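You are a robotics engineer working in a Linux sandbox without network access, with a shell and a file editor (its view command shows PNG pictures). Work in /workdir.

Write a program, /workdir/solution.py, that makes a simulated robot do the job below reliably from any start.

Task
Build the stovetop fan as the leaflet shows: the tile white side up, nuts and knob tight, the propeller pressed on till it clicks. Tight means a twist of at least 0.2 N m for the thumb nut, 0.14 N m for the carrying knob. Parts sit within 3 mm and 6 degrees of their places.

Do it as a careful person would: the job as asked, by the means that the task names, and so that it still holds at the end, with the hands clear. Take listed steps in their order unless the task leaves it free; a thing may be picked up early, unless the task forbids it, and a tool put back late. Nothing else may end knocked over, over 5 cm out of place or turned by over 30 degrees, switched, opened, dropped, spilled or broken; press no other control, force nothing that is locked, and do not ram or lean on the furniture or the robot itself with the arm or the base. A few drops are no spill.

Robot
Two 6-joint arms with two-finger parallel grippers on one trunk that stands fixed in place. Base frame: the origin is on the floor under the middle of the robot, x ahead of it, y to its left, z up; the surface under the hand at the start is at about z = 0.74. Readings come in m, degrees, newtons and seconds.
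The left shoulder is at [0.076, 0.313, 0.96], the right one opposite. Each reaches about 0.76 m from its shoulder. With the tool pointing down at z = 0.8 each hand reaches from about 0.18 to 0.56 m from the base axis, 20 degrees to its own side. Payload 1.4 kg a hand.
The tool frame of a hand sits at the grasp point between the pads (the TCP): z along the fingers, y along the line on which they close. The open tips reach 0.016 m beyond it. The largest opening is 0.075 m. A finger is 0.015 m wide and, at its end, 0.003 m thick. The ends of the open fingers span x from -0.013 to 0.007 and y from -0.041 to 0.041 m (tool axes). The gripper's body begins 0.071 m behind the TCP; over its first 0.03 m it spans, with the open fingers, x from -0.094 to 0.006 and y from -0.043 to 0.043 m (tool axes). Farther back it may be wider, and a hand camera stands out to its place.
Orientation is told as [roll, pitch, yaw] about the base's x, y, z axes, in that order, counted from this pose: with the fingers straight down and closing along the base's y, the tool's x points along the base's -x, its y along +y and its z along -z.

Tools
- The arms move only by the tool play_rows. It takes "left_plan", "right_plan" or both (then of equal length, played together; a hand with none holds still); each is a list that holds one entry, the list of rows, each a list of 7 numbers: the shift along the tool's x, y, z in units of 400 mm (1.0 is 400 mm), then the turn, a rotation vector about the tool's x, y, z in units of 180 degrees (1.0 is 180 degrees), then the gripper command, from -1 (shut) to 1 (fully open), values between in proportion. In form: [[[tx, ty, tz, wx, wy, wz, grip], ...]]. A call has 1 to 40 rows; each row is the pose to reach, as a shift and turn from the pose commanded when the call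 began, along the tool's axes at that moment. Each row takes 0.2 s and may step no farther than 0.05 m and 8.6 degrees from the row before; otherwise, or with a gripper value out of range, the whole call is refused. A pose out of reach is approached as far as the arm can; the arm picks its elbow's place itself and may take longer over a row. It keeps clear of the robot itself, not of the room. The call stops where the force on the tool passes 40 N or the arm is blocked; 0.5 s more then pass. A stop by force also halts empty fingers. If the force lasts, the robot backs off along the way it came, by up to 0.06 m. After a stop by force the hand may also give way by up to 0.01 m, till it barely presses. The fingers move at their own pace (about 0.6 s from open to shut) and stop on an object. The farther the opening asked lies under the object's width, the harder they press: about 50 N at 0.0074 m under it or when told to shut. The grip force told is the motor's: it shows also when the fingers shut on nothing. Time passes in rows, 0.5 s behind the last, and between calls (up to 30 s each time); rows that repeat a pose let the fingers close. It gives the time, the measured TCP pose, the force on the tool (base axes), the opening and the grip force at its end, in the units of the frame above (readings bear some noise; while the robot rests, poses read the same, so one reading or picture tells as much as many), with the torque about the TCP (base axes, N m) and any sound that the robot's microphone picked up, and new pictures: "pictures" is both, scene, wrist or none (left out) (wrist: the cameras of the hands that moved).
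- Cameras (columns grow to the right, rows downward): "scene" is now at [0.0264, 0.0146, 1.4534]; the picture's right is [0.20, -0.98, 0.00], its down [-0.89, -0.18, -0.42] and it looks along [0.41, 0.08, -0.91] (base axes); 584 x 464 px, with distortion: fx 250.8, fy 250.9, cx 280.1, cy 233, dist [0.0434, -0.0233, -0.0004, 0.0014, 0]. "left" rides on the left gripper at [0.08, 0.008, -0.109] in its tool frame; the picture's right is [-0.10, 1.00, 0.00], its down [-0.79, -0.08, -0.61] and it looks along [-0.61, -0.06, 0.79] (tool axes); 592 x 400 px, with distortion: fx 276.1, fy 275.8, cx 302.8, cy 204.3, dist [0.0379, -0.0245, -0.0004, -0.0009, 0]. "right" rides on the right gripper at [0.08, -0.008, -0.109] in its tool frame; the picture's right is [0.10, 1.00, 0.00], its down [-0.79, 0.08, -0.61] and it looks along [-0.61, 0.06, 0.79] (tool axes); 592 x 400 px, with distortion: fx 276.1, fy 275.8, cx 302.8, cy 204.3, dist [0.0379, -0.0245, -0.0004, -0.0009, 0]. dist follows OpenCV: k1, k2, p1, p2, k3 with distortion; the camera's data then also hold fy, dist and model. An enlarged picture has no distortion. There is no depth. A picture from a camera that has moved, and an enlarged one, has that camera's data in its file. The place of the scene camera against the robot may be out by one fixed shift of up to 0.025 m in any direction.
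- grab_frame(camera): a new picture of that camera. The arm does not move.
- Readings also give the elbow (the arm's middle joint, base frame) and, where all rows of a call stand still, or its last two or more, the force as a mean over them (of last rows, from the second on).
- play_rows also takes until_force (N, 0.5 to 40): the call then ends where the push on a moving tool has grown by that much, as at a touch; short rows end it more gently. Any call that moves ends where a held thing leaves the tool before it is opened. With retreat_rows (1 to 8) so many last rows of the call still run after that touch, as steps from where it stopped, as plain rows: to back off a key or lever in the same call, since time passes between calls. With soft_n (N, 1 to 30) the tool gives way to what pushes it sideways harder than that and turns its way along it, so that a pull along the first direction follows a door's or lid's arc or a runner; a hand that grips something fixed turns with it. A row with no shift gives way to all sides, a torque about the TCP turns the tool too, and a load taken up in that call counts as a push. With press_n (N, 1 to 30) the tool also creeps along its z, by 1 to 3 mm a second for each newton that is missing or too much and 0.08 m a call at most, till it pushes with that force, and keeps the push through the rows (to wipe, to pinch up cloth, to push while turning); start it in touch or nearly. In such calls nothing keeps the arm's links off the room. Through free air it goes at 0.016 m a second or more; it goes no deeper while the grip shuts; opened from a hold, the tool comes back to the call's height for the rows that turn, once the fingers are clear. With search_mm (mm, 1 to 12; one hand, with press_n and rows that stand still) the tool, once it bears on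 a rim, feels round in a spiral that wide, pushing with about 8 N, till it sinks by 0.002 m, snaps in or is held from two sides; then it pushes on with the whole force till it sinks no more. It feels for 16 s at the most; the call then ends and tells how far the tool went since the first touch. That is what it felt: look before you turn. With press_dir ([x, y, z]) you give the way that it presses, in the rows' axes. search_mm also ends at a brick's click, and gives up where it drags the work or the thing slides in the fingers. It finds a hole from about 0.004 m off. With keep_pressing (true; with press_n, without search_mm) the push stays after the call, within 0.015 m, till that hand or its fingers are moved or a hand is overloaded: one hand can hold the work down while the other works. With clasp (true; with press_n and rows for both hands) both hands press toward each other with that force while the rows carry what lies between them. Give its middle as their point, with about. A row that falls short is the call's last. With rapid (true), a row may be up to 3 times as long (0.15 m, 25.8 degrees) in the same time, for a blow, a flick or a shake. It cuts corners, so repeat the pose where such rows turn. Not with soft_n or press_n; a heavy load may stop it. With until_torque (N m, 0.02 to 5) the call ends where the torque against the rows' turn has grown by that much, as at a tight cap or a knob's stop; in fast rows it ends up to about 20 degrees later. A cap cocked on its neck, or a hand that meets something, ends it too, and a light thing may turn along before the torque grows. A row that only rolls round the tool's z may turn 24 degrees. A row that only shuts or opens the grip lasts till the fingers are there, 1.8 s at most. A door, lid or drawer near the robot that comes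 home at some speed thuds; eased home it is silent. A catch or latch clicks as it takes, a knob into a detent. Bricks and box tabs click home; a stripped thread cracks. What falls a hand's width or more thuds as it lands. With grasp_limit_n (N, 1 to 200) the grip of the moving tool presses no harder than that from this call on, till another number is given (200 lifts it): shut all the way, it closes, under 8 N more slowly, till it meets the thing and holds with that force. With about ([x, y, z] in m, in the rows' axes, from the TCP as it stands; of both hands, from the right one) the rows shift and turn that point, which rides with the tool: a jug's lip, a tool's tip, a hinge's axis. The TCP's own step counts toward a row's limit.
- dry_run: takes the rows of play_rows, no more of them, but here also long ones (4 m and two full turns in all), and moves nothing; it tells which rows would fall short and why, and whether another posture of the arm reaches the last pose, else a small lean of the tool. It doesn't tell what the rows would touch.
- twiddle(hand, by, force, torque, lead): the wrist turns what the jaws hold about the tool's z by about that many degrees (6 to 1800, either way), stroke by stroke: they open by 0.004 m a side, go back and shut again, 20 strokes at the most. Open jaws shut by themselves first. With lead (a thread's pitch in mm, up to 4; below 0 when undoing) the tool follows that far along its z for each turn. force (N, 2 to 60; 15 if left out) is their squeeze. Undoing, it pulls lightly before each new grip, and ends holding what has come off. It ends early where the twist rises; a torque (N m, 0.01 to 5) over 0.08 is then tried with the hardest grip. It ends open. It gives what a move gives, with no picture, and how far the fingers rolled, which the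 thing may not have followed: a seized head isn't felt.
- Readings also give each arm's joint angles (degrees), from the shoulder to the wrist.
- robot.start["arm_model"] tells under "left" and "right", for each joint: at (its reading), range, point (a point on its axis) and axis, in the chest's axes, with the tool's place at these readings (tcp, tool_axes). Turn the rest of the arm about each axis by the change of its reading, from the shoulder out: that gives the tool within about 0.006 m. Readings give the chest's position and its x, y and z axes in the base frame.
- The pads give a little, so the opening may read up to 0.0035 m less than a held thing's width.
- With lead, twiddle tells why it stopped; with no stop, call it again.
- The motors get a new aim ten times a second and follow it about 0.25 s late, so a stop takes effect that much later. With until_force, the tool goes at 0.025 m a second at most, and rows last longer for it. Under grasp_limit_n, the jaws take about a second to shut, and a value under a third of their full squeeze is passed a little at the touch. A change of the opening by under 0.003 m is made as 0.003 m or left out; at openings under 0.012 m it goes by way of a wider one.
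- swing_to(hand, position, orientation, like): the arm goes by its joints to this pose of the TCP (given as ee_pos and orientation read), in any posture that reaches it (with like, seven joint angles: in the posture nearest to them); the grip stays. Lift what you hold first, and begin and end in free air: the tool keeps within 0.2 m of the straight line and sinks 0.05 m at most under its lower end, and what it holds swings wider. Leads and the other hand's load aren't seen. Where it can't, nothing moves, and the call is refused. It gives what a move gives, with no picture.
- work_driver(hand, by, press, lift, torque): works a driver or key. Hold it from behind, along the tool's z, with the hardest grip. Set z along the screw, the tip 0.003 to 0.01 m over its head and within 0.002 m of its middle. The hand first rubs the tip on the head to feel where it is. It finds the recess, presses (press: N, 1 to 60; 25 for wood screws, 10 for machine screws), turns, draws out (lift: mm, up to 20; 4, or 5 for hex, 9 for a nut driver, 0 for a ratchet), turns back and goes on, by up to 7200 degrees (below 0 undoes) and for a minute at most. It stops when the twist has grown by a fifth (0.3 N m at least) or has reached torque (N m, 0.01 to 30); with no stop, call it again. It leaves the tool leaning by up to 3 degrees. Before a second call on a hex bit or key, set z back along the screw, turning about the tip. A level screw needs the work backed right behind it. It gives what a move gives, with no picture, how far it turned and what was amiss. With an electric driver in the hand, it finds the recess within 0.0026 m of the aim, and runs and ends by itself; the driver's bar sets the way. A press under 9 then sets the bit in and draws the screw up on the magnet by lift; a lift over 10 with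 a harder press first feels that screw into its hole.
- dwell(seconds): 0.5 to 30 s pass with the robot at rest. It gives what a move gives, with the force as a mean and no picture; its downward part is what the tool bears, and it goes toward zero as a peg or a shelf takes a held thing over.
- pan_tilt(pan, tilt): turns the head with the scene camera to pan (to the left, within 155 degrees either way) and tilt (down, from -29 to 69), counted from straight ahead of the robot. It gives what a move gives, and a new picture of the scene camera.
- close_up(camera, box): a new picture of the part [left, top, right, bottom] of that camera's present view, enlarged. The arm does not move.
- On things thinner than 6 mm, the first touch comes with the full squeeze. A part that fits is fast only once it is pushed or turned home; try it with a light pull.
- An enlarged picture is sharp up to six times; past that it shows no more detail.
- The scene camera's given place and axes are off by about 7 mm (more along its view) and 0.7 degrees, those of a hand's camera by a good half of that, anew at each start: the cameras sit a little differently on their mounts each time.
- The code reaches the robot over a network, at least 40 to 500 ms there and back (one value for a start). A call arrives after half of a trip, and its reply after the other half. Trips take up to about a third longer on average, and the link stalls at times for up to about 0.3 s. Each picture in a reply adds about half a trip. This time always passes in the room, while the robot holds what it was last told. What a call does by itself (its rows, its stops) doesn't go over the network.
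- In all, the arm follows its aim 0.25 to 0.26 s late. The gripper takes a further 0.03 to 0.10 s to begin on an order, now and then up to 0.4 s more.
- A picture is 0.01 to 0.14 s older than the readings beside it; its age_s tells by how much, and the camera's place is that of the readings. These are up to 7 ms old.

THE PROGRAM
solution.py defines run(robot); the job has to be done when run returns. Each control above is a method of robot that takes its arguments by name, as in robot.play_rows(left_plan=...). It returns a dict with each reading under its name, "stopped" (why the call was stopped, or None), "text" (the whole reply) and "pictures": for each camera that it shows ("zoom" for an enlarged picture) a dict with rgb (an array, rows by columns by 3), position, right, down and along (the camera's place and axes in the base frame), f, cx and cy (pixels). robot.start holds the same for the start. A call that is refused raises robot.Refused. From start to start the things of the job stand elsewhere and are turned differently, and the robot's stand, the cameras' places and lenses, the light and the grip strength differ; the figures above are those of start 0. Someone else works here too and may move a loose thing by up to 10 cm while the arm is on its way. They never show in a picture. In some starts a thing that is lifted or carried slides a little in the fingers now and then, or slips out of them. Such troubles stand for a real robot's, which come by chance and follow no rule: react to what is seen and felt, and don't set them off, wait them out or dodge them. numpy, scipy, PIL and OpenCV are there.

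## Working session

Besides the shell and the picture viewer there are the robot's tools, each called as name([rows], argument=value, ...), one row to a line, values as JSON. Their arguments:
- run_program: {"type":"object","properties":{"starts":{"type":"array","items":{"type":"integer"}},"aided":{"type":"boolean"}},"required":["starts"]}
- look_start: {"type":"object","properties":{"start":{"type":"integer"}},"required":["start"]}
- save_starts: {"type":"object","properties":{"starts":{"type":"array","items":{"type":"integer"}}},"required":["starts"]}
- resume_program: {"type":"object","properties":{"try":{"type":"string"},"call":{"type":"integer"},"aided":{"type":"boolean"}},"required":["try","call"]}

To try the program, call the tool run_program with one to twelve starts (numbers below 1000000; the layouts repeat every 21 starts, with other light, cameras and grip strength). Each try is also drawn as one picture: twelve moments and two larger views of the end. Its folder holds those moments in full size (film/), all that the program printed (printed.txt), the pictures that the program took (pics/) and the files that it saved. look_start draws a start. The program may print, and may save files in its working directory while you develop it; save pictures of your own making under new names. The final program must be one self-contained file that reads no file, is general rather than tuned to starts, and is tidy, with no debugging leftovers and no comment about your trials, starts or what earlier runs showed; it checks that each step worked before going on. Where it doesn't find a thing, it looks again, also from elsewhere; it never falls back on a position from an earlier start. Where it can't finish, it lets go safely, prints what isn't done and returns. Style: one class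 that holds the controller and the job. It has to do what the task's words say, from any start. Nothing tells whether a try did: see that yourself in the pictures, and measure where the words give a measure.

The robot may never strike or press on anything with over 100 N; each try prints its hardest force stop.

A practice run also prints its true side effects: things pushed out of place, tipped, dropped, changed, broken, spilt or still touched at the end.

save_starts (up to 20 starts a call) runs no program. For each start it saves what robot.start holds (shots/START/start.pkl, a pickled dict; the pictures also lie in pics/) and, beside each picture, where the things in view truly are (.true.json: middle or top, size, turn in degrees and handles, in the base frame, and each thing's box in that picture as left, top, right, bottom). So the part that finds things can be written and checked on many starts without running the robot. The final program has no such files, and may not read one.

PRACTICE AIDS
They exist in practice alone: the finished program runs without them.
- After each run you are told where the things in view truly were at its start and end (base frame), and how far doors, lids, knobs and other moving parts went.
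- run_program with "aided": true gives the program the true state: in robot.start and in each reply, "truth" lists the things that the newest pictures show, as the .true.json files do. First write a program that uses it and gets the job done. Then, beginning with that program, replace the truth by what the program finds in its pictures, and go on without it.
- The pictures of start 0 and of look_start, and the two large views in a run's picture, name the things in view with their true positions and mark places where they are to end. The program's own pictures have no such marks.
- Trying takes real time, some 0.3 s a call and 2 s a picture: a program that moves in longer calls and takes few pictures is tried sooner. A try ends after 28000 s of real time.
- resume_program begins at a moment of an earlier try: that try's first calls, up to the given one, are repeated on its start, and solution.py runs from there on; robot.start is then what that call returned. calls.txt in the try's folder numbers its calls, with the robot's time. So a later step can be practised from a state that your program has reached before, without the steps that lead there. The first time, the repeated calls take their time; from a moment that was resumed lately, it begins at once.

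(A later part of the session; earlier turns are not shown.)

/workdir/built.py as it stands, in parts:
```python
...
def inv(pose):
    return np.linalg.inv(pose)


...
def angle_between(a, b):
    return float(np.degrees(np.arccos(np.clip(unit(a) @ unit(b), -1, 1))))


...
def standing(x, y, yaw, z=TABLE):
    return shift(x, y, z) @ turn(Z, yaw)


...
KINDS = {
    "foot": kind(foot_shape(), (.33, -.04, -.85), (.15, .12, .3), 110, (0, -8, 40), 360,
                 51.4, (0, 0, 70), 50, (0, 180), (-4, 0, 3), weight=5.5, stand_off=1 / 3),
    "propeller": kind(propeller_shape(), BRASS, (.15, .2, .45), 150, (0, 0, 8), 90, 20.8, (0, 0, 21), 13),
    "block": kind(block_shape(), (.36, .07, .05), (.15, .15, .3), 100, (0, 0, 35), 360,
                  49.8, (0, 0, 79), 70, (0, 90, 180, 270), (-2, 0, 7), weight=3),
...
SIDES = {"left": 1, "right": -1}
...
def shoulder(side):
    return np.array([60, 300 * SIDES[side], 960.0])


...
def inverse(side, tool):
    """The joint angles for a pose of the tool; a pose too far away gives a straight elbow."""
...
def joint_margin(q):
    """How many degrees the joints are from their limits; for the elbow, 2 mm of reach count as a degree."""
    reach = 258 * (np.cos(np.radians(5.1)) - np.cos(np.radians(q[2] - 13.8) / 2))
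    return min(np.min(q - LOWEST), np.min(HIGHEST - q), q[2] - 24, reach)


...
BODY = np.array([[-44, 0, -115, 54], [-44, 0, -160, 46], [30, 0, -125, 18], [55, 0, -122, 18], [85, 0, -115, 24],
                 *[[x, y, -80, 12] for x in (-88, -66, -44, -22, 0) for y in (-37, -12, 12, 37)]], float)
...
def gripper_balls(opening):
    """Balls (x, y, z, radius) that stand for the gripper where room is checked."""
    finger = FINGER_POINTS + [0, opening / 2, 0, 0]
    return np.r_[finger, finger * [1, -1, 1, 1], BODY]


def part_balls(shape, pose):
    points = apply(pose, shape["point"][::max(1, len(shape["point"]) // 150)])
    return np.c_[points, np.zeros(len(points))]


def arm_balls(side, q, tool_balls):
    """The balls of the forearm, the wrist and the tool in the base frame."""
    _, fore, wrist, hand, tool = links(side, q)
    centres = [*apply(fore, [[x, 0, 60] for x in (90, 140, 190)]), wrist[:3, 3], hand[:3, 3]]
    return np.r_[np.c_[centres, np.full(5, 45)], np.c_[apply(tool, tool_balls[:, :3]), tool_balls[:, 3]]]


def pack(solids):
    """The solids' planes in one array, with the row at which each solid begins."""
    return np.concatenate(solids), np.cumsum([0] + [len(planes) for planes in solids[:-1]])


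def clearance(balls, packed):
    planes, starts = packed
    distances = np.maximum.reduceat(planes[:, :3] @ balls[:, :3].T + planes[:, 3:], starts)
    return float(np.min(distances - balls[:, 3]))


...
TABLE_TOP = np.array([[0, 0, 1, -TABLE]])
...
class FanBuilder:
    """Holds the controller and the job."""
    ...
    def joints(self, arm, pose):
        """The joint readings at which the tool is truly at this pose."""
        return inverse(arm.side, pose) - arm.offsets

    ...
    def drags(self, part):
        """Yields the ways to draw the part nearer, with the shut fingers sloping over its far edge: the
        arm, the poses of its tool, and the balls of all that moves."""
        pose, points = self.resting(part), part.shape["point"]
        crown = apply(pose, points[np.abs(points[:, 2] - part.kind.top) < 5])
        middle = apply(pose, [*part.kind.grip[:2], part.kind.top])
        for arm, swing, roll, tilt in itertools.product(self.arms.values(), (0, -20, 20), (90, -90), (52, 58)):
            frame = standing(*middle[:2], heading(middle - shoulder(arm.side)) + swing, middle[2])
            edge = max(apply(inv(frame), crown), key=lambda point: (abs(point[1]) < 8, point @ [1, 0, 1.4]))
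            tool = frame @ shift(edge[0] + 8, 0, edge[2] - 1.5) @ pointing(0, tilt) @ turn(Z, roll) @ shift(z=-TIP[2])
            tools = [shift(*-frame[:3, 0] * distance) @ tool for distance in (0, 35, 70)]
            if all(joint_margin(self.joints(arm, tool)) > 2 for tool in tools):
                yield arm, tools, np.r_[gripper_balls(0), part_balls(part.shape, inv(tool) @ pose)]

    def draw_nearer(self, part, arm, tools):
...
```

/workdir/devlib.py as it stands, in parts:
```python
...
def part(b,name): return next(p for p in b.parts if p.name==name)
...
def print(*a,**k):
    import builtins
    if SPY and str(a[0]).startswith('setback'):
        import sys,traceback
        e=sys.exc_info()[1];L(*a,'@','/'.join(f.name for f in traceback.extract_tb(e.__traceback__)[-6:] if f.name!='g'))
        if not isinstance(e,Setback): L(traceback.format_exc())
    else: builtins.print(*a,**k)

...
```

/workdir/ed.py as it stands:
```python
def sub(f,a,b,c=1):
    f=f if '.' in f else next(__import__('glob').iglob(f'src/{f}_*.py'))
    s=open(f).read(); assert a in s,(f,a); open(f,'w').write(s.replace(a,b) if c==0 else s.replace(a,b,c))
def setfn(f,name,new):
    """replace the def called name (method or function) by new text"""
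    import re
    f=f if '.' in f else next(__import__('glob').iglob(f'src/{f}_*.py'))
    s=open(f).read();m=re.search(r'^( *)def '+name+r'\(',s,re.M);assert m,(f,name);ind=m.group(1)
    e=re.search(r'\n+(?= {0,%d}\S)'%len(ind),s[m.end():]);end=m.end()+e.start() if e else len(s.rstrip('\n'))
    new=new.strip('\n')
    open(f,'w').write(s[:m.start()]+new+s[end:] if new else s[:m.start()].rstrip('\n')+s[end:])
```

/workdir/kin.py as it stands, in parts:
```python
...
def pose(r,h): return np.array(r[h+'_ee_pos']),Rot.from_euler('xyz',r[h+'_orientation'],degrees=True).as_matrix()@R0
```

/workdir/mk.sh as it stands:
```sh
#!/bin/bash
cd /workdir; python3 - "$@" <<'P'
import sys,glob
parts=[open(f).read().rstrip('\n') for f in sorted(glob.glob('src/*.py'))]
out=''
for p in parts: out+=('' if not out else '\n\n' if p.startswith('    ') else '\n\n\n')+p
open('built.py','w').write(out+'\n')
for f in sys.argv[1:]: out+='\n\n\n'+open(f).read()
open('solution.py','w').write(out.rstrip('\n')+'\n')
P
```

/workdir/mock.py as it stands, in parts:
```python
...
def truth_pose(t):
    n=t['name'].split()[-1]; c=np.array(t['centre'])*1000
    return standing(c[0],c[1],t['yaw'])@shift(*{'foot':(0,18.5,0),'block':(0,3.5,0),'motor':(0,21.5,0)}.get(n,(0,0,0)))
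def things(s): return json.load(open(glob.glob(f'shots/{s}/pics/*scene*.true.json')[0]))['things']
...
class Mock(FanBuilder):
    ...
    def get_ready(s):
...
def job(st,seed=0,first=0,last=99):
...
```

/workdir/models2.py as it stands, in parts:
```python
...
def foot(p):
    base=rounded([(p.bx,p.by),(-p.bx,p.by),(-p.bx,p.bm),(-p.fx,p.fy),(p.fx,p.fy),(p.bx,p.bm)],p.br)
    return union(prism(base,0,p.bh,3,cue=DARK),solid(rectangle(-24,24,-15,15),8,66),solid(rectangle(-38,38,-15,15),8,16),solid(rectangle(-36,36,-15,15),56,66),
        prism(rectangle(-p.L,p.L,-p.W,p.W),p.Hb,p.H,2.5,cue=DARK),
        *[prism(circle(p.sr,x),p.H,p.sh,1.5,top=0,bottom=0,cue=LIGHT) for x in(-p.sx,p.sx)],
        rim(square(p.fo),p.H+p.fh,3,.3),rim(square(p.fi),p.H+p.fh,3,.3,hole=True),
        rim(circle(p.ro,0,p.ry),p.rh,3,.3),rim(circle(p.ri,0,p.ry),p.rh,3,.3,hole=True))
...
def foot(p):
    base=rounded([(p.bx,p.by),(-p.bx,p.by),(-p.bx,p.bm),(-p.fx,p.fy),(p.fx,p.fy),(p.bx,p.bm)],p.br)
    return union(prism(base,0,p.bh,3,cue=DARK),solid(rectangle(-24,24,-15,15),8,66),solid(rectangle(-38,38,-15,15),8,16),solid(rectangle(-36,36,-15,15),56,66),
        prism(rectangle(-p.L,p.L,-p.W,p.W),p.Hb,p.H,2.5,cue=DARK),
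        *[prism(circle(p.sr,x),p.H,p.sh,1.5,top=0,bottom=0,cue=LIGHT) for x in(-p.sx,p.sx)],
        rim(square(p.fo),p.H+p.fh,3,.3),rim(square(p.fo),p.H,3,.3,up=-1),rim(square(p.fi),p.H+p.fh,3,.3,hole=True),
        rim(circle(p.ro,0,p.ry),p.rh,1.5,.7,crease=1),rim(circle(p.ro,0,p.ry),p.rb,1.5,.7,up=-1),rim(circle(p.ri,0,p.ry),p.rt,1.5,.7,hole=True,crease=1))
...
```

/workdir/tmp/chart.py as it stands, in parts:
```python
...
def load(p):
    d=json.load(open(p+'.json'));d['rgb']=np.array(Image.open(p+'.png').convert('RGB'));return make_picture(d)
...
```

```bash
cd /workdir; cat src/n_fitting.py src/o_a_screwing.py src/o_z_pressing.py
```

```text
    # ------------------------------------------------------------ fitting parts to the fan

    def look_at_fan(self, arm, point, reach=4, margin=36):
        """Finds the fan with the hand's camera, most exactly round this point of it."""
        fan = self.foot
        pictures = [self.zoom(arm.side, apply(fan.pose, fan.shape["point"]), reach + 3),
                    self.zoom(arm.side, apply(fan.pose, [point]), margin)]
        stiffness, blockers = leeway([20, 20, 5, 1, 1, 5]), self.blockers([fan])
        pose, quality = fit_pose(fan.shape, fan.pose, pictures, stiffness, blockers, min(reach, 4), upright(fan.pose))
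        if quality < SEEN or reach > 4:
            guesses = [upright(fan.pose) @ turn(Z, yaw) for yaw in range(-9, 10, 3)]
            pose, quality = search_pose(fan.shape, guesses, pictures, stiffness, blockers, 20)
        if quality < SEEN:
            raise Setback("the fan does not show")
        fan.pose = pose
        return pictures[1]

    def watch(self, arm, seat, reach=4):
        """Looks at the fan and at the held part. Gives the part's pose as seen from its seat."""
        part = arm.load
        point = apply(inv(self.foot.pose) @ self.tool(arm) @ part.in_hand, part.kind.middle * [1, 1, 0])
        if self.viewers:
            self.inspect(arm)
            self.watch_across(arm, point, reach)
        else:
            self.inspect(arm, self.look_at_fan(arm, point, reach))
        if angle_between((part.hold @ part.in_hand)[:3, 2], Z) > 14:
            raise Setback(f"the {part.name} has turned between the fingers")
        return inv(self.foot.pose @ seat) @ self.tool(arm) @ part.in_hand

    def post(self, viewer, point, swings, tilts, nearest):
        """Sets a hand's camera where it sees the fan round this point from the side."""
        for swing, tilt in itertools.product(swings, tilts):
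            tool = self.viewpoint(viewer, apply(self.foot.pose, point), swing, tilt, nearest)
            if tool is not None:
                self.visit(viewer, tool)
                return self.enlist(viewer, point)
        raise Setback(f"the {viewer.side} camera finds no place to watch from")

    def enlist(self, viewer, point):
        """Has that camera watch from now on; each has a pose of its own for the fan."""
        believed = self.foot.pose
        self.look_at_fan(viewer, point, 15)
        viewer.fan, self.foot.pose = self.foot.pose, believed
        self.viewers.append(viewer)

    def watch_across(self, arm, point, reach):
        """The held part hides the fan from its own hand, so other cameras look at both."""
        fan, part = self.foot, arm.load
        held, believed, pictures = self.tool(arm) @ part.in_hand, fan.pose, []
        for viewer in self.viewers:
            fan.pose = viewer.fan
            picture = self.look_at_fan(viewer, point, 2, 85 if part is self.block else 55)
            viewer.fan, fan.pose = fan.pose, believed
            pictures.append(dict(picture, pose=believed @ inv(viewer.fan) @ picture["pose"]))
        known = (pictures, leeway([8, 8, 8, 2, 2, 2]), self.blockers([part]))
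        pose, quality = fit_pose(part.shape, held, *known)
        if quality < SEEN + .1 or reach > 4:
            pose, quality = search_pose(part.shape, [held], *known, 15)
        if quality < SEEN:
            raise Setback(f"the {part.name} does not show at the fan")
        fan.pose = held @ inv(pose) @ believed

    def hand_for(self, arm, seat):
        """The tool's pose that has the held part at this place on the fan; a round part keeps its turn."""
        part, goal = arm.load, self.foot.pose @ seat
        yaw = heading((inv(goal) @ self.tool(arm) @ part.in_hand)[:3, 0])
        return goal @ turn(Z, yaw - wrap(yaw, part.kind.period or 1e-3)) @ inv(part.in_hand)

    def stroke(self, arm):
        """How the held part's underside moves for a degree of the shoulder, which alone lowers it most surely."""
        point = arm.load.in_hand[:3, 3]
        return self.tool(arm)[:3, :3] @ jacobian(arm.side, arm.q + arm.offsets, point)[:3, 1]

    def line_up(self, arm, entry, exact):
        """Brings the held part just over the entry, so that a stroke of the shoulder takes it in."""
        for attempt in range(16):
            self.watch(arm, entry)
            slope = self.stroke(arm) / self.stroke(arm)[2]
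            goal, point = shift(*slope * 4) @ self.hand_for(arm, entry), arm.load.in_hand[:3, 3]
            weights = np.diag([1, 1, .2, .5, .5, arm.load.kind.size / 100 if arm.load.kind.period else .05])
            weights[:2, 2] = -slope[:2]
            now = self.tool(arm) @ shift(*point)
            error = weights @ np.kron(np.eye(2), now[:3, :3]) @ to_twist(inv(now) @ goal @ shift(*point))
            if np.hypot(*error[:2]) < exact * (1 + attempt / 10) and np.abs(error[2:]).max() < .55 + attempt / 30:
                return
            self.nudge(arm, goal, point, weights)
        raise Setback(f"the {arm.load.name} does not come to rest over its place")

    def sink(self, arm, entry, depth):
        """Lowers the held part by the shoulder, aiming a little beyond that depth. Gives where it got to."""
        height = (inv(self.foot.pose @ entry) @ self.tool(arm) @ arm.load.in_hand)[2, 3]
        self.follow(arm, [arm.q + np.eye(6)[1] * (height + depth + 4) / -self.stroke(arm)[2]], .1, False)
        return self.watch(arm, entry)[:3, 3]

    def descend(self, arm, entry, depth, exact):
        """Lines the held part up over the entry and lowers it. Gives where it got to."""
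        self.slide(arm, shift(z=8) @ self.hand_for(arm, entry))
        self.line_up(arm, entry, exact)
        return self.sink(arm, entry, depth)

    def enter(self, arm, seat, rise, depth, exact):
        """Lowers the held part till it is that deep in what guides it to its seat. Each try goes to the
        likeliest spot that has not been touched yet; the camera is least sure along its view."""
        along = unit((inv(self.foot.pose @ seat) @ self.camera(arm.side)["pose"])[:3, 2] * [1, 1, 0])
        spots = np.array([(x, y, 0) for x, y in itertools.product(np.arange(-15, 16) / 5, repeat=2)])
        odds = np.exp(-.5 * (((spots @ along + arm.load.kind.nearer) / .9) ** 2 + (spots @ np.cross(Z, along) / .35) ** 2))
        for _ in range(12):
            aim = spots[np.argmax(odds)]
            reached = aim + self.descend(arm, seat @ shift(*aim + rise * Z), depth, exact)
            if reached[2] < -.6 * depth:
                return
            odds *= 1 - .9 * np.exp(-.5 * np.sum((spots - reached)[:, :2] ** 2, 1) / .45 ** 2)
        raise Setback(f"the {arm.load.name} does not go in")

    def lean_in(self, part, seat, rise, tilts, angle, level, nook=None):
        """For a seat that fits too closely for a straight drop: the part goes in cocked by the angle, with
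        its near edge or corner first. That is drawn into the nook there, aiming at this level over the
        seat, and the part drops flat when it is let go."""
        arm, half = self.bring(part, seat, rise, tilts), part.kind.width / 2
        nook = np.sign(apply(inv(self.foot.pose), shoulder(arm.side))) * [1, 1, 0] if nook is None else nook

        def cocked(off, up):
            return seat @ shift(*nook * (half - off) + Z * up) @ turn(unit(np.cross(Z, nook)), angle) @ shift(*-nook * half)

        self.watch(arm, seat, 15)
        self.descend(arm, cocked(2.5, rise), rise, .9)
        for pull in (4, 5, 7, 9, 11, 13):
            before = self.watch(arm, seat)[:3, 3] * nook
            self.slide(arm, self.hand_for(arm, cocked(-pull, level)), .15, False)
            after = self.watch(arm, seat)[:3, 3] * nook
            if after[:2].min() >= 0 and np.max(after - before) < .5:
                break
        self.release(arm, part.kind.width + 10)
        self.withdraw(arm)
        return arm

    def slot_in(self, part, seat, rise, tilts):
        """For a pocket on a wall: the part slides down that wall under a light push, lower edge first."""
        arm, entry = self.bring(part, seat, rise, tilts), seat @ shift(z=rise) @ turn(X, 4)
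        back = unit(apply(inv(self.foot.pose @ seat), shoulder(arm.side)) * [1, 1, 0])
        self.watch(arm, seat, 15)
        for _ in range(8):
            self.slide(arm, self.hand_for(arm, shift(*2.5 * back + 9 * Z) @ entry))
            self.line_up(arm, shift(*1.5 * back + 3 * Z) @ entry, 1.2)
            goal, point = self.tool(arm), part.in_hand[:3, 3]
            self.bear(arm, 2.3 * self.foot.pose[:3, 1], point)
            for _ in range(6):
                self.nudge(arm, goal, point, np.diag([1, 1, .3, 1, 1, 1]), False)
                aside = self.watch(arm, entry)[0, 3]
                goal = shift(*-aside * self.foot.pose[:3, 0]) @ self.tool(arm)
                if abs(aside) < .3:
                    break
            depth = -self.sink(arm, entry, 6)[2]
            self.ease(arm)
            if depth > 4:
                return self.settle(arm, seat, 2)
        raise Setback(f"the {part.name} does not go in")

    def settle(self, arm, seat, slack):
        """Lowers the held part in its guide till it is within the slack of its seat, and lets it go."""
        for _ in range(4):
            if self.watch(arm, seat)[2, 3] < slack:
                break
            self.slide(arm, shift(z=-2) @ self.hand_for(arm, seat), .15, False)
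        self.release(arm, arm.load.kind.width + 10)
        self.withdraw(arm)
        return arm

    def is_in_view(self, part, seat, eye):
        """Whether the fan leaves most of a part at this place in sight."""
        points = apply(seat, part.shape["point"][::4])
        return hidden(points, apply(inv(self.foot.pose), eye), self.foot.shape["solids"], -.5).mean() < .3

    def bring(self, part, seat, rise, tilts, sides=SIDES, spare=6):
        """Fetches the part and holds it over its seat, in a way that has room there and lets the camera see it."""
        entry = seat @ shift(z=rise + 4)
        ways = [way for way in self.ways(part, tilts, sides) if self.is_in_view(
            part, entry, (self.foot.pose @ entry @ grasp(part.kind, way) @ self.arms[way.side].mount)[:3, 3])]
        wanted = {way._replace(azimuth=(way.azimuth - yaw) % 360): yaw
                  for way in self.usable(part, self.foot.pose @ seat, ways, spare, opening=part.kind.width + 8)[::-1]
                  for yaw in range(0, 360, part.kind.period or part.kind.azimuths.step)}
        way = self.fetch(part, list(wanted))
        arm = part.hand
        self.travel(arm, self.foot.pose @ seat @ shift(z=rise + 25) @ turn(Z, wanted[way]) @ inv(part.in_hand))
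        return arm

    def insert(self, part, seat, rise, tilts, sides=SIDES, slack=1):
        """Lowers the part over its studs and lets it go on its seat."""
        arm = self.bring(part, seat, rise, tilts, sides)
        if part is self.block:
            self.post(self.other(arm), apply(seat, [0, 0, rise + 14]), (0, -20, 20), (30, 20, 10), 230)
        self.watch(arm, seat, 15)
        self.enter(arm, seat, rise, min(rise, 5), .35)
        self.settle(arm, seat, slack)
        if self.viewers:
            self.park(arm)
            arm = self.viewers.pop()
            self.foot.pose = arm.fan
        return arm

    def measure(self, arm, part, seat):
        """The pose of a part on the fan as seen from its seat, or None if it is not there. It is looked
        at from two sides; an arm, if given, is at one of them already."""
        fan, point, views = self.foot, apply(seat, part.kind.middle), []
        stands = itertools.product((arm or self.front, self.other(arm or self.front)), (0, -50, 50), (30, 10))
        for viewer, swing, tilt in [(arm, None, None)] * (arm is not None) + list(stands):
            tool = self.tool(arm) if swing is None else self.viewpoint(viewer, apply(fan.pose, point), swing, tilt, 170)
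            if tool is None or not self.is_in_view(part, seat, (tool @ viewer.mount)[:3, 3]):
                continue
            eye = apply(inv(fan.pose) @ tool, viewer.mount[:3, 3])
            if any(angle_between(eye - point, view["pose"][:3, 3] - point) < 35 for view in views):
                continue
            if swing is not None:
                if viewer is not arm:
                    self.park(self.other(viewer))
                self.visit(viewer, tool)
            picture = self.look_at_fan(viewer, point, 4 if swing is None else 15, part.kind.size / 2 + 16)
            views.append(dict(picture, pose=inv(fan.pose) @ picture["pose"]))
            if len(views) == 2:
                break
        known = (views, leeway([3, 3, 3, 3, 3, 3]), fan.shape["solids"])
        pose, quality = fit_pose(part.shape, seat, *known)
        if views and quality < SEEN + .15:
            guesses = [seat @ turn(Z, yaw) for yaw in range(0, part.kind.period % 360 or 1, 6)]
            pose, quality = max((pose, quality), search_pose(part.shape, guesses, *known, 8), key=lambda fit: fit[1])
        return inv(seat) @ pose if quality > SEEN + .05 else None

    def confirm(self, arm, part, seat):
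        """Checks that the part sits in its place; gives that place, with the turn that the part has in it."""
        yaw = heading((inv(self.foot.pose @ seat) @ part.pose)[:3, 0])
        seat = seat @ turn(Z, yaw - wrap(yaw, part.kind.period if part.kind.keyed else 1e-3))
        error = self.measure(arm, part, seat)
        if error is None or not is_seated(part.kind, error):
            raise Setback(f"the {part.name} does not sit in its place")
        return seat @ standing(*to_twist(error)[[0, 1, 5]] / 2, 0)
    # ------------------------------------------------------------ nuts and knob

    def sweep(self, arm, part, seat):
        """The tool's poses on the fan along the longest stroke in which it has room to turn the part on."""
        best = []
        for tilt in (0, 10):
            ways = [Way(arm.side, azimuth % 360, tilt) for azimuth in range(720, 0, -SWEEP_STEP)]
            efforts = dict(self.efforts(part, self.foot.pose @ seat, set(ways), 3, part.kind.width + 8))
            for easy, run in itertools.groupby(ways, lambda way: efforts.get(way, 99) - tilt < 30):
                run = list(run)
                if easy:
                    best = max(best, run[max(0, len(run) // 2 - 12):][:25], key=len)
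        return [seat @ grasp(part.kind, way) for way in best]

    def twist(self, arm):
        """The torque with which the tool turns something on, the wrist's own friction included."""
        return -arm.torque @ self.tool(arm)[:3, 2]

    def straddle(self, arm, part, tool):
        """Centres the open fingers on a part of the fan; the tool's pose is given on the fan."""
        for allowed in (1.8, 1.8, 1.8, 1.8, 6):
            self.look_at_fan(arm, apply(tool, part.kind.pad))
            goal = self.foot.pose @ tool
            if np.linalg.norm(apply(goal, part.kind.pad) - apply(self.tool(arm), part.kind.pad)) < allowed:
                return
            self.nudge(arm, goal, part.kind.pad, np.diag([1, 1, 1, .5, .5, .2]), False)
        raise Setback(f"the fingers do not get round the {part.name}")

    def run_down(self, arm, part, sweep, strokes):
        """Turns the part with so many strokes of a light grip, or till it begins to resist."""
        wide, light = part.kind.width + 8, part.width - 2
        path = [self.joints(arm, self.foot.pose @ tool) for tool in sweep]
        for _ in range(strokes):
            back = self.lead(arm, path[::-1], 1)
            forth = self.lead(arm, path[1:], 1, path[0], back[-1])
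            part.height -= descent(sweep)
            self.insist(arm, [arm.aim, *back, back[-1], back[-1], *forth],
                        [wide] * (len(back) + 2) + [light] * (len(forth) + 1))
            if self.twist(arm) > RESISTING:
                part.height = 0
                break
        self.let_go(arm, wide)

    def tighten(self, arm, part, sweep, torque):
        """One stroke in small steps, with a hard grip that also presses the fan to the table. It ends
        at the torque, or where the fingers or the fan slip."""
        self.follow(arm, [self.joints(arm, self.foot.pose @ tool) for tool in sweep[::-1]], 1, False)
        self.straddle(arm, part, sweep[0])
        self.grip(arm, 0)
        if abs(arm.width - part.kind.width) > 4:
            raise Setback(f"the fingers do not hold the {part.name}")
        tool, last, twists, turned, strained = self.tool(arm), arm.q, [0, 0], 0, 0
        axis = shift(*apply(tool, part.kind.pad))
        self.bear(arm, -PRESS * Z, part.kind.pad)
        self.insist(arm, self.lead(arm, [last] * 3, 1))
        while turned < SWEEP_STEP * (len(sweep) - 1) and strained < 22:
            if np.mean(twists[-2:]) > torque or twists[-1] > torque + .06:
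                break
            step = np.clip(25 * (torque - max(twists[-1], part.twist)), 1.5, 9)
            turned, strained = turned + step, (strained + step) * (max(twists[-2:]) > RESISTING)
            q = self.joints(arm, axis @ turn(Z, -turned) @ inv(axis) @ tool)
            self.bear(arm, -PRESS * Z, part.kind.pad)
            self.insist(arm, self.lead(arm, [q], 1, last, arm.aim))
            last = q
            twists.append(self.twist(arm))
        part.twist = max(np.convolve(twists, [.5, .5]).max(), max(twists) - .06)
        self.let_go(arm, part.kind.width + 8)

    def screw_down(self, part, seat, torque):
        """Runs a part that sits on its stud down the thread, and tightens it. Gives the arm that did it."""
        fan = self.foot
        arm, sweep = max(((arm, self.sweep(arm, part, seat @ shift(z=2.5))) for arm in self.arms.values()),
                         key=lambda choice: len(choice[1]))
        if len(sweep) < 5:
            raise Setback(f"there is no room to turn the {part.name}")
        self.park(self.other(arm))
        self.grip(arm, part.kind.width + 16)
        half = sweep[len(sweep) // 2:]
        self.travel(arm, fan.pose @ shift(z=22) @ half[0])
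        self.look_at_fan(arm, seat[:3, 3], 15)
        self.slide(arm, fan.pose @ half[0], free=False)
        self.straddle(arm, part, half[0])
        self.grip(arm, part.kind.width + 8)
        self.follow(arm, [self.joints(arm, fan.pose @ tool) for tool in half[1:]], 1, False)
        while part.height - .35 > descent(sweep):
            self.look_at_fan(arm, seat[:3, 3])
            self.run_down(arm, part, sweep, int(min(part.height - .35, 2) / descent(sweep)))
        for _ in range(int(3 / descent(sweep))):
            if part.twist < torque - .05:
                self.look_at_fan(arm, seat[:3, 3])
                self.tighten(arm, part, sweep, torque)
        tight, part.twist, part.height = part.twist >= torque - .05, min(part.twist, torque - .1), 0
        self.slide(arm, shift(z=25) @ self.tool(arm))
        if not tight:
            raise Setback(f"the {part.name} does not get tight")
        return arm
    # ------------------------------------------------------------ the propeller

    def shove(self, goal):
        """Slides the fan over the table to this pose, by its fins or else by its plate, unless it is about there."""
        fan, off = self.foot, to_twist(inv(self.foot.pose) @ goal)
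        if np.hypot(*off[:2]) < 35 and abs(off[5]) < 15:
            return
        part, seat = (self.block, self.seats["block"]) if "block" in self.seats else (fan, np.eye(4))
        ways = [way for way in self.ways(part, (0, 20)) if part is fan or way.azimuth % 180]
        ways = [way for way in self.usable(part, fan.pose @ seat, ways, 2, 100)
                if joint_margin(self.joints(self.arms[way.side], goal @ seat @ grasp(part.kind, way))) > 8]
        if not ways:
            raise Setback("no hand can move the fan")
        arm, tool = self.arms[ways[0].side], seat @ grasp(part.kind, ways[0])
        self.park(self.other(arm))
        self.grip(arm, OPEN)
        self.travel(arm, fan.pose @ shift(z=50) @ tool)
        self.look_at_fan(arm, apply(tool, part.kind.pad), 15)
        self.slide(arm, fan.pose @ tool, free=False)
        self.straddle(arm, part, tool)
        self.grip(arm, 0)
        self.slide(arm, upright(goal, fan.pose[2, 3]) @ inv(upright(fan.pose)) @ self.tool(arm), .3, False)
        fan.pose = upright(self.tool(arm) @ inv(tool), fan.pose[2, 3])
        self.let_go(arm, OPEN)
        self.slide(arm, shift(z=50) @ self.tool(arm))
        self.look_at_fan(arm, apply(tool, part.kind.pad), 15)

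    def brace(self, arm, seat):
        """Grips the fins from behind, in line with this seat."""
        fan, block = self.foot, self.block
        tools = [shift(0, 18, seat[2, 3]) @ pointing(-90, tilt) @ shift(*-block.kind.pad) for tilt in (80, 70, 60)]
        tool = max(tools, key=lambda tool: min(10, joint_margin(self.joints(arm, fan.pose @ tool))))
        self.grip(arm, OPEN)
        self.travel(arm, fan.pose @ shift(y=40) @ tool)
        self.look_at_fan(arm, tool[:3, 3], 15)
        self.slide(arm, fan.pose @ tool, free=False)
        self.straddle(arm, block, tool)
        self.grip(arm, 0)
        if abs(arm.width - block.kind.width) > 5:
            raise Setback("the fingers do not hold the fins")

    def thread_on(self, arm, seat, rise):
        """Steers the held part onto its shaft, as far as it slides freely."""
        point, pushes = arm.load.in_hand[:3, 3], 0
        self.slide(arm, self.hand_for(arm, seat @ shift(z=rise + 7)))
        for _ in range(60):
            x, y, z = self.watch(arm, seat)[:3, 3]
            pushes += z < rise - 1.3
            if z < 3.5 or pushes > 5:
                return
            axes = (self.foot.pose @ seat)[:3, :3]
            weights = np.diag([1, 1, .45, .32, .32, .1]) @ np.kron(np.eye(2), axes.T)
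            if pushes or np.hypot(x, y) < np.interp(z - rise, (-.5, .5, 3, 13), (1.5, .9, .9, 6)):
                goal = shift(*-axes @ [x, y + .5 * bool(pushes), 4]) @ self.tool(arm)
            else:
                goal = self.hand_for(arm, seat @ shift(z=max(z, rise + 2.5)))
            self.nudge(arm, goal, point, weights, z > rise + 4, LEVEL_SCATTER)
        raise Setback(f"the {arm.load.name} does not go on its shaft")

    def squeeze(self, stances, force):
        """Both hands push toward each other along the fan's axis, from these joint angles."""
        plans = {}
        for arm, sign in ((self.front, 1), (self.rear, -1)):
            self.bear(arm, sign * force * self.foot.pose[:3, 1] - 2 * Z, [0, 0, 10])
            aim = within_limits(stances[arm.side] + self.allowance(arm, arm.q))
            plans[arm.side + "_plan"] = [self.rows(arm, [*np.linspace(arm.aim, aim, 9)[1:], aim, aim], [0] * 10)]
            arm.aim = aim
        reply = self.call("play_rows", **plans)
        if reply["stopped"]:
            for arm in self.arms.values():
                arm.aim, arm.adrift = arm.q, True
        return reply

    def press_on(self, part, seat):
        """One hand holds the fins, and the other presses the part on its shaft, harder and harder till it clicks."""
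        fan, front, rear = self.foot, self.front, self.rear
        self.bring(part, seat, 12, (-10, -20), [front.side], 14)
        self.post(rear, apply(seat, [0, 0, 16]), (25, 35, 15), (40,), 290)
        self.enlist(self.head, apply(seat, [0, 0, 16]))
        self.watch(front, seat, 15)
        self.thread_on(front, seat, 11.8)
        fan.pose, self.viewers = rear.fan, []
        self.brace(rear, seat)
        stances = {side: arm.q for side, arm in self.arms.items()}
        for force in range(4, 57, 4):
            reply = self.squeeze(stances, force)
            if reply.get("heard") or reply["stopped"]:
                break
        for share in (.5, 0):
            self.squeeze(stances, force * share)
        if not reply.get("heard"):
            raise Setback(f"the {part.name} does not click")
        self.release(front, part.kind.opening)
        self.let_go(rear, OPEN)
        for arm in (front, rear):
            self.slide(arm, self.tool(arm) @ shift(z=-40))
        self.park(rear)
        return front
```

```bash
cd /workdir; cat > tmp/r0.py <<'E'
import sys
exec(open('mock.py').read().split("if __name__")[0])
_m=FanBuilder.make_reachable
def mr(s,p):
    print(p.name,p.pose[:3,3],p.true[:3,3],{k:a.offsets for k,a in s.arms.items()},len(list(s.drags(p))));_m(s,p)
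FanBuilder.make_reachable=mr
job(0,1)
E
OMP_NUM_THREADS=1 python3 tmp/r0.py | cut -c1-400; for s in 0 21 42; do python3 - $s <<'E'
import json,glob,sys
s=sys.argv[1]
for t in json.load(open(glob.glob(f'/workdir/shots/{s}/pics/*scene*.true.json')[0]))['things']:
    if 'knob' in t['name']: print(s,t['name'],t['centre'])
E
done; grep -E "DRAW_NEARER|MAKE_REACH" runs/07[0-3]_start*/log.txt | cut -c1-120
```

```text
knob [765.7 475.6 740. ] [753. 480. 740.] {'left': array([ 0.2,  0.3,  0.2, -2.3,  1.2,  1.6]), 'right': array([-0.3,  0.2,  0.2,  0.5,  0. ,  1.9])} 0
0 r cpu17 gap(83, 'foot1') clip(0, 'tile3', 'withdraw') mot:l90/0 >(420,120) nut:l200/20 >(420,-120) foo:r180/40 >(345,20) the:l45/50 >(540,80) !!knob10: no hand can reach the knob @fetch/hop/mr
0 carrying knob [0.753, 0.48, 0.754]
42 carrying knob [0.753, 0.48, 0.754]
runs/070_start3/log.txt:[95 167s] MAKE_REACHABLE knob
runs/071_start0/log.txt:[1195 2070s] MAKE_REACHABLE knob
runs/071_start0/log.txt:[1195 2070s] DRAW_NEARER knob
runs/071_start2/log.txt:[142 280s] MAKE_REACHABLE thermometer
runs/071_start3/log.txt:[150 252s] MAKE_REACHABLE foot
runs/072_start12/log.txt:[374 624s] MAKE_REACHABLE tile
runs/072_start12/log.txt:[510 893s] MAKE_REACHABLE tile
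runs/072_start12/log.txt:[533 905s] MAKE_REACHABLE tile
runs/072_start12/log.txt:[553 922s] MAKE_REACHABLE tile
runs/072_start16/log.txt:[189 325s] MAKE_REACHABLE tile
runs/072_start16/log.txt:[189 325s] DRAW_NEARER tile
runs/072_start17/log.txt:[123 188s] MAKE_REACHABLE foot
runs/072_start17/log.txt:[123 188s] DRAW_NEARER foot
runs/072_start17/log.txt:[315 489s] MAKE_REACHABLE spacer
runs/073_start21/log.txt:[865 1763s] MAKE_REACHABLE knob
runs/073_start21/log.txt:[865 1763s] DRAW_NEARER knob
runs/073_start23/log.txt:[177 324s] MAKE_REACHABLE thermometer
runs/073_start23/log.txt:[177 324s] DRAW_NEARER thermometer
runs/073_start23/log.txt:[1085 1865s] MAKE_REACHABLE knob
runs/073_start24/log.txt:[136 302s] MAKE_REACHABLE foot
runs/073_start34/log.txt:[203 407s] MAKE_REACHABLE thermometer
runs/073_start36/log.txt:[151 240s] MAKE_REACHABLE foot
runs/073_start36/log.txt:[404 656s] MAKE_REACHABLE spacer
runs/073_start36/log.txt:[404 656s] DRAW_NEARER spacer
runs/073_start38/log.txt:[127 210s] MAKE_REACHABLE foot
runs/073_start38/log.txt:[353 554s] MAKE_REACHABLE spacer
```

```bash
cd /workdir; cat src/f_gripper.py | head -88; grep -n "DRAW_NEARER knob" -A22 runs/073_start21/log.txt | cut -c1-230
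```

```text
# ---------------------------------------------------------------- the gripper

FINGER = np.array([[16, -4.3, 2.8], [-11.2, -28.7, 7.6], [-30, -45.6, 15.4], [-40, -60, 19.7],
                   [-47, -90, 22.5], [-58, -90, 25]])    # along the tool's z: the far edge's x, the thickness
FLAT = 7.0    # the x of the fingers' flat side, which faces the camera
TIP = np.array([FLAT, 0, 16])
BODY = np.array([[-44, 0, -115, 54], [-44, 0, -160, 46], [30, 0, -125, 18], [55, 0, -122, 18], [85, 0, -115, 24],
                 *[[x, y, -80, 12] for x in (-88, -66, -44, -22, 0) for y in (-37, -12, 12, 37)]], float)

SIGHT = np.linspace([0, 0, 5, 0], [80, 0, -109, 0], 12)    # the camera's line of sight to what the fingers take


def both_fingers(shape, opening):
    one = moved(shape, shift(y=opening / 2))
    return union(one, moved(one, np.diag([1.0, -1, 1, 1])))


def finger_outline(opening):
    """The edges of the fingers that the hand's own camera sees."""
    def line(a, b, face1, face2, count, weight=1):
        return edge_points(np.linspace(a, b, count + 2)[1:-1], unit(np.subtract(b, a)), face1, face2, weight, DARK)

    tip, heel = (FLAT, 0, 16), (-4.3, 0, 16)
    outer = [(FLAT, 2.8, 16), (FLAT, 7.6, -11.2), (FLAT, 21.7, -45)]
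    inner = [heel, (-18.4, .1, 0), (-45.6, 2, -30)]
    return both_fingers(union(line(tip, outer[0], X, Z, 3, 4), line(tip, heel, -Y, Z, 5),
                              *[line(a, b, X, Y, 18) for a, b in zip(outer, outer[1:])],
                              *[line(a, b, -Y, -X, 16) for a, b in zip(inner, inner[1:])]), opening)


FINGER_SOLIDS = union(*[hull([(x, y, z) for z, far, thick in FINGER[k:k + 2] for x in (far, FLAT) for y in (0, thick)])
                        for k in range(len(FINGER) - 1)])


def gripper_shape(opening):
    return union(both_fingers(FINGER_SOLIDS, opening), solid(rectangle(-94, 6, -43, 43), -200, -71),
                 solid(rectangle(6, 100, -20, 20), -135, -112))


def finger_points():
    points = []
    for z in np.linspace(16, -58, 12):
        far, thick = (np.interp(-z, -FINGER[:, 0], FINGER[:, k]) for k in (1, 2))
        points += [(x, y, z, 0) for x in np.linspace(far, FLAT, int((FLAT - far) / 12) + 2) for y in (0, thick)]
    return np.array(points)


FINGER_POINTS = finger_points()


def gripper_balls(opening):
    """Balls (x, y, z, radius) that stand for the gripper where room is checked."""
    finger = FINGER_POINTS + [0, opening / 2, 0, 0]
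    return np.r_[finger, finger * [1, -1, 1, 1], BODY]


def part_balls(shape, pose):
    points = apply(pose, shape["point"][::max(1, len(shape["point"]) // 150)])
    return np.c_[points, np.zeros(len(points))]


def arm_balls(side, q, tool_balls):
    """The balls of the forearm, the wrist and the tool in the base frame."""
    _, fore, wrist, hand, tool = links(side, q)
    centres = [*apply(fore, [[x, 0, 60] for x in (90, 140, 190)]), wrist[:3, 3], hand[:3, 3]]
    return np.r_[np.c_[centres, np.full(5, 45)], np.c_[apply(tool, tool_balls[:, :3]), tool_balls[:, 3]]]


def pack(solids):
    """The solids' planes in one array, with the row at which each solid begins."""
    return np.concatenate(solids), np.cumsum([0] + [len(planes) for planes in solids[:-1]])


def clearance(balls, packed):
    planes, starts = packed
    distances = np.maximum.reduceat(planes[:, :3] @ balls[:, :3].T + planes[:, 3:], starts)
    return float(np.min(distances - balls[:, 3]))


def gap(balls, others):
    return float(np.min(cdist(balls[:, :3], others[:, :3]) - balls[:, 3:] - others[:, 3]))


TABLE_TOP = np.array([[0, 0, 1, -TABLE]])
TRUNK = union(solid(rectangle(-90, 176, -460, 460), TABLE, 864), solid(circle(25, -40), TABLE, 1600),
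              *[solid(circle(55, *shoulder(side)[:2]), TABLE, 990) for side in SIDES])


718:[865 1763s] DRAW_NEARER knob
719-[867 1779s]     mv r  d [-121.   -50.1   45.3   -5.5    1.1   98.7] err [ 0.02  0.46 -0.36  0.02  0.79  0.25] mm [-1.  -2.3 -0.1] F [-0.7  0.4 -1.2] sag [-0.1  0.5  0.4  0.   0.1 -0.1]
720-[869 1787s]     mv l  d [ 48.4  91.1 -81.2 -57.1   3.8 -88. ] err [ 0.31 -0.47 -0.6   0.64 -0.12  0.23] mm [ 2.7 -3.9  8.1] F [-1.2 -0.5  0.7] sag [-0.1  0.5  0.3 -0.   0.   0.1]
721-[870 1787s]   fit knob q=0.79 at [744.61 499.08 740.37] yaw 1.2 tilt 0.7 d [-4.84  5.59  1.19 -0.3  -0.31  0.  ]
722-[871 1789s]     mv l  d [-0.9  2.2  3.3 -5.1 -0.4 -0.6] err [ 0.14 -0.96  0.38 -0.43 -0.   -0.05] mm [ 2.7 -1.3 10.5] F [-4.5 -1.1  0.6] sag [-0.1  0.5  0.3 -0.   0.   0.1]
723-[872 1789s]   fit knob q=0.76 at [743.79 498.31 740.6 ] yaw 1.2 tilt 0.9 d [-0.83 -0.75  0.24 -0.17 -0.1  -0.  ]
724-[873 1792s]     mv l  d [-0.1  2.1  0.  -1.1  0.   0. ] err [ 0.15 -0.74 -0.4  -0.17  0.03 -0.06] mm [ 4.4 -0.9 13. ] F [-2.9 -1.1  0.6] sag [-0.1  0.5  0.3 -0.   0.   0.1]
725-[874 1795s]     mv l  d [-0.1  0.7  0.4  0.2 -0.   0.1] err [ 0.14 -0.34 -0.27  2.17 -0.29  0.31] mm [-1.9 -3.  -1.8] F [-3.2 -1.5  3.5] sag [-0.1  0.5  0.3 -0.   0.   0.1]
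726-[876 1806s]     mv l  d [  0.4 -17.7  39.5 -23.4   0.7  -0. ] err [ 0.    0.39 -0.7  -0.   -0.11 -0.44] mm [2.6 0.2 0.8] F [ 1.9 -0.2  2.1] sag [-0.1  0.5  0.3 -0.   0.   0.1]
727-[878 1810s]     mv l  d [-0.  -6.   1.5  4.5 -0.   0. ] err [ 0.02 -0.02 -0.59  0.01  0.07 -0.01] mm [2.7 0.4 4.5] F [ 0.5  0.2 -0.8] sag [-0.1  0.5  0.1 -0.   0.1  0.1]
728-[879 1810s]   fit knob q=0.78 at [687.44 483.6  740.77] yaw 1.2 tilt 0.8 d [11.14  3.98  0.03  0.04  0.   -0.  ]
729-[879 1810s] PICK knob ('left', 15, 50) [687.44 483.6 ]
730-[881 1818s]     mv l  d [-5.1 -3.2 -8.9 20.5 -4.1 88.4] err [ 0.25 -0.67  0.24 -0.7   0.34 -0.63] mm [ 2.8 -0.6  7.5] F [-3.1 -1.4 -0.7] sag [-0.1  0.2  0.2 -0.   0.1  0.1]
731-[882 1818s]   fit knob q=0.82 at [686.94 485.34 739.31] yaw 1.2 tilt 0.4 d [-0.48  1.75 -1.45  0.44  0.49  0.  ]
732-[883 1820s]     mv l  d [-0.3  2.8 -0.8 -0.2 -0.1  0.2] err [ 0.16 -0.14 -0.15 -0.2   0.01  0.08] mm [ 2.1 -1.2  3.1] F [-1.2  0.   0.5] sag [-0.1  0.1  0.2 -0.   0.1  0.1]
733-[884 1820s]   fit knob q=0.81 at [686.8  485.3  739.47] yaw 1.2 tilt 0.3 d [-0.14 -0.03  0.16  0.02  0.43  0.  ]
734-[885 1823s]     mv l  d [-0.2  7.6 -6.8 -0.4 -0.  -0.2] err [ 0.17 -0.47  0.19  0.41  0.13  0.01] mm [-0.3 -1.7  2.8] F [-2.2 -2.  -0.3] sag [-0.1  0.1  0.2 -0.   0.1  0.1]
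735-[886 1823s]   fit knob q=0.76 at [686.59 485.15 739.02] yaw 1.3 tilt 1.2 d [-0.21 -0.15 -0.45 -0.15  1.06  0.  ]
736-[887 1826s]     mv l  d [ 0.   0.   1.3 -2.   0.5  0. ] err [ 0.09 -0.04 -0.67  0.43 -0.16 -0.02] mm [ 2.4 -0.8  3.8] F [-1.2  0.1 -0.2] sag [-0.1  0.1  0.2 -0.   0.1  0.1]
737-[888 1826s]   fit knob q=0.75 at [686.34 484.19 739.18] yaw 1.3 tilt 1.4 d [-0.28 -0.96  0.16 -0.01  0.23  0.  ]
738-[889 1828s]     mv l  d [0.  0.  0.  1.2 0.3 0. ] err [ 0.05 -0.06  0.12  0.13 -0.21 -0.02] mm [-0.5 -1.3 -0.5] F [-4.5 -0.4 -0.5] sag [-0.1  0.1  0.2 -0.   0.1  0.1]
739-[890 1828s]   fit knob q=0.75 at [686.31 483.78 739.02] yaw 1.3 tilt 1.4 d [-0.03 -0.4  -0.16  0.04  0.04  0.  ]
740-[892 1830s]   fit knob q=0.81 at [687.95 482.86 739.17] yaw 1.2 tilt 1.0 d [ 0.91  0.23  0.14 -0.16  0.95 -0.03]
```

```bash
cd /workdir; python3 - <<'E'
from ed import *
sub('m','''        for arm, swing, roll, tilt in itertools.product(self.arms.values(), (0, -20, 20), (90, -90), (52, 58)):
''','''        for tilt, arm, swing, roll in itertools.product((52, 58, 64, 70), self.arms.values(), (0, -20, 20), (90, -90)):
''')
sub('m','''            if all(joint_margin(self.joints(arm, tool)) > 2 for tool in tools):
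                yield arm, tools, np.r_[gripper_balls(0), part_balls(part.shape, inv(tool) @ pose)]
''','''            clear = clearance(arm_balls(arm.side, inverse(arm.side, tool), BODY), pack([TABLE_TOP])) > 2
            if clear and all(joint_margin(self.joints(arm, tool)) > 2 for tool in tools):
                yield arm, tools, np.r_[gripper_balls(0), part_balls(part.shape, inv(tool) @ pose)]
''')
E
./mk.sh; cat > tmp/reach.py <<'E'
import sys
exec(open('mock.py').read().split("if __name__")[0])
b=Mock(0,0);b.get_ready();b.foot.fitted=False
for a in b.arms.values(): a.offsets=np.zeros(6)
for p in b.parts:
    out={}
    for r in range(640,800,3):
        p.pose=standing(60+r*np.cos(.25),300+r*np.sin(.25),20)
        for arm,tools,_ in b.drags(p):
            out[round(angle_between(tools[0][:3,2],-Z))]=r
    print(p.name,out)
    p.pose=None
for s in [*range(23),42,1000]:
    far=sorted([(round(min(np.hypot(*(truth_pose(t)[:2,3]-shoulder(k)[:2])) for k in SIDES)),t['name'].split()[-1]) for t in things(s) if t['name'].split()[-1] in KINDS])[-2:]
    print(s,far,end='; ')
E
OMP_NUM_THREADS=1 python3 tmp/reach.py
```

```text
foot {52: 658, 58: 673, 64: 685, 70: 694}Traceback (most recent call last):
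    m, n = a.shape[-2:]
    ^^^^
ValueError: not enough values to unpack (expected 2, got 0)

During handling of the above exception, another exception occurred:

Traceback (most recent call last):
  File "/workdir/tmp/reach.py", line 9, in <module>
    for arm,tools,_ in b.drags(p):
                       ~~~~~~~^^^
  File "<string>", line 1430, in drags
  File "<string>", line 1317, in resting
  File "<string>", line 42, in inv
numpy.linalg.LinAlgError: 0-dimensional array given. Array must be at least two-dimensional
```

```bash
cd /workdir; sed -i '/p.pose=None/d' tmp/reach.py; OMP_NUM_THREADS=1 python3 tmp/reach.py
```

```text
foot {52: 658, 58: 673, 64: 685, 70: 694}
propeller {52: 721, 58: 733, 64: 745, 70: 748}
block {52: 724, 58: 739, 64: 754, 70: 763}
motor {52: 712, 58: 724, 64: 733, 70: 739}
tile {52: 703, 58: 718, 64: 724}
thermometer {52: 709, 58: 721, 64: 730}
knob {52: 712, 58: 727, 64: 736, 70: 742}
spacer {52: 715, 58: 727, 64: 736}
spacer {52: 715, 58: 727, 64: 736}
nut {52: 712, 58: 724, 64: 733}
nut {52: 712, 58: 724, 64: 733}
0 [(649, 'thermometer'), (716, 'knob')]; 1 [(556, 'spacer'), (670, 'knob')]; 2 [(613, 'block'), (697, 'thermometer')]; 3 [(598, 'spacer'), (610, 'foot')]; 4 [(608, 'block'), (611, 'motor')]; 5 [(660, 'thermometer'), (692, 'block')]; 6 [(621, 'tile'), (633, 'block')]; 7 [(597, 'block'), (667, 'nut')]; 8 [(611, 'tile'), (686, 'block')]; 9 [(544, 'nut'), (576, 'knob')]; 10 [(657, 'spacer'), (674, 'block')]; 11 [(590, 'spacer'), (662, 'block')]; 12 [(598, 'spacer'), (627, 'nut')]; 13 [(650, 'knob'), (653, 'block')]; 14 [(574, 'propeller'), (590, 'block')]; 15 [(634, 'foot'), (673, 'spacer')]; 16 [(668, 'propeller'), (706, 'tile')]; 17 [(588, 'foot'), (642, 'spacer')]; 18 [(633, 'foot'), (658, 'spacer')]; 19 [(534, 'block'), (582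, 'foot')]; 20 [(599, 'propeller'), (677, 'nut')]; 21 [(622, 'foot'), (649, 'thermometer')]; 22 [(556, 'spacer'), (670, 'knob')]; 42 [(649, 'thermometer'), (716, 'knob')]; 1000 [(650, 'knob'), (653, 'block')]; 
```

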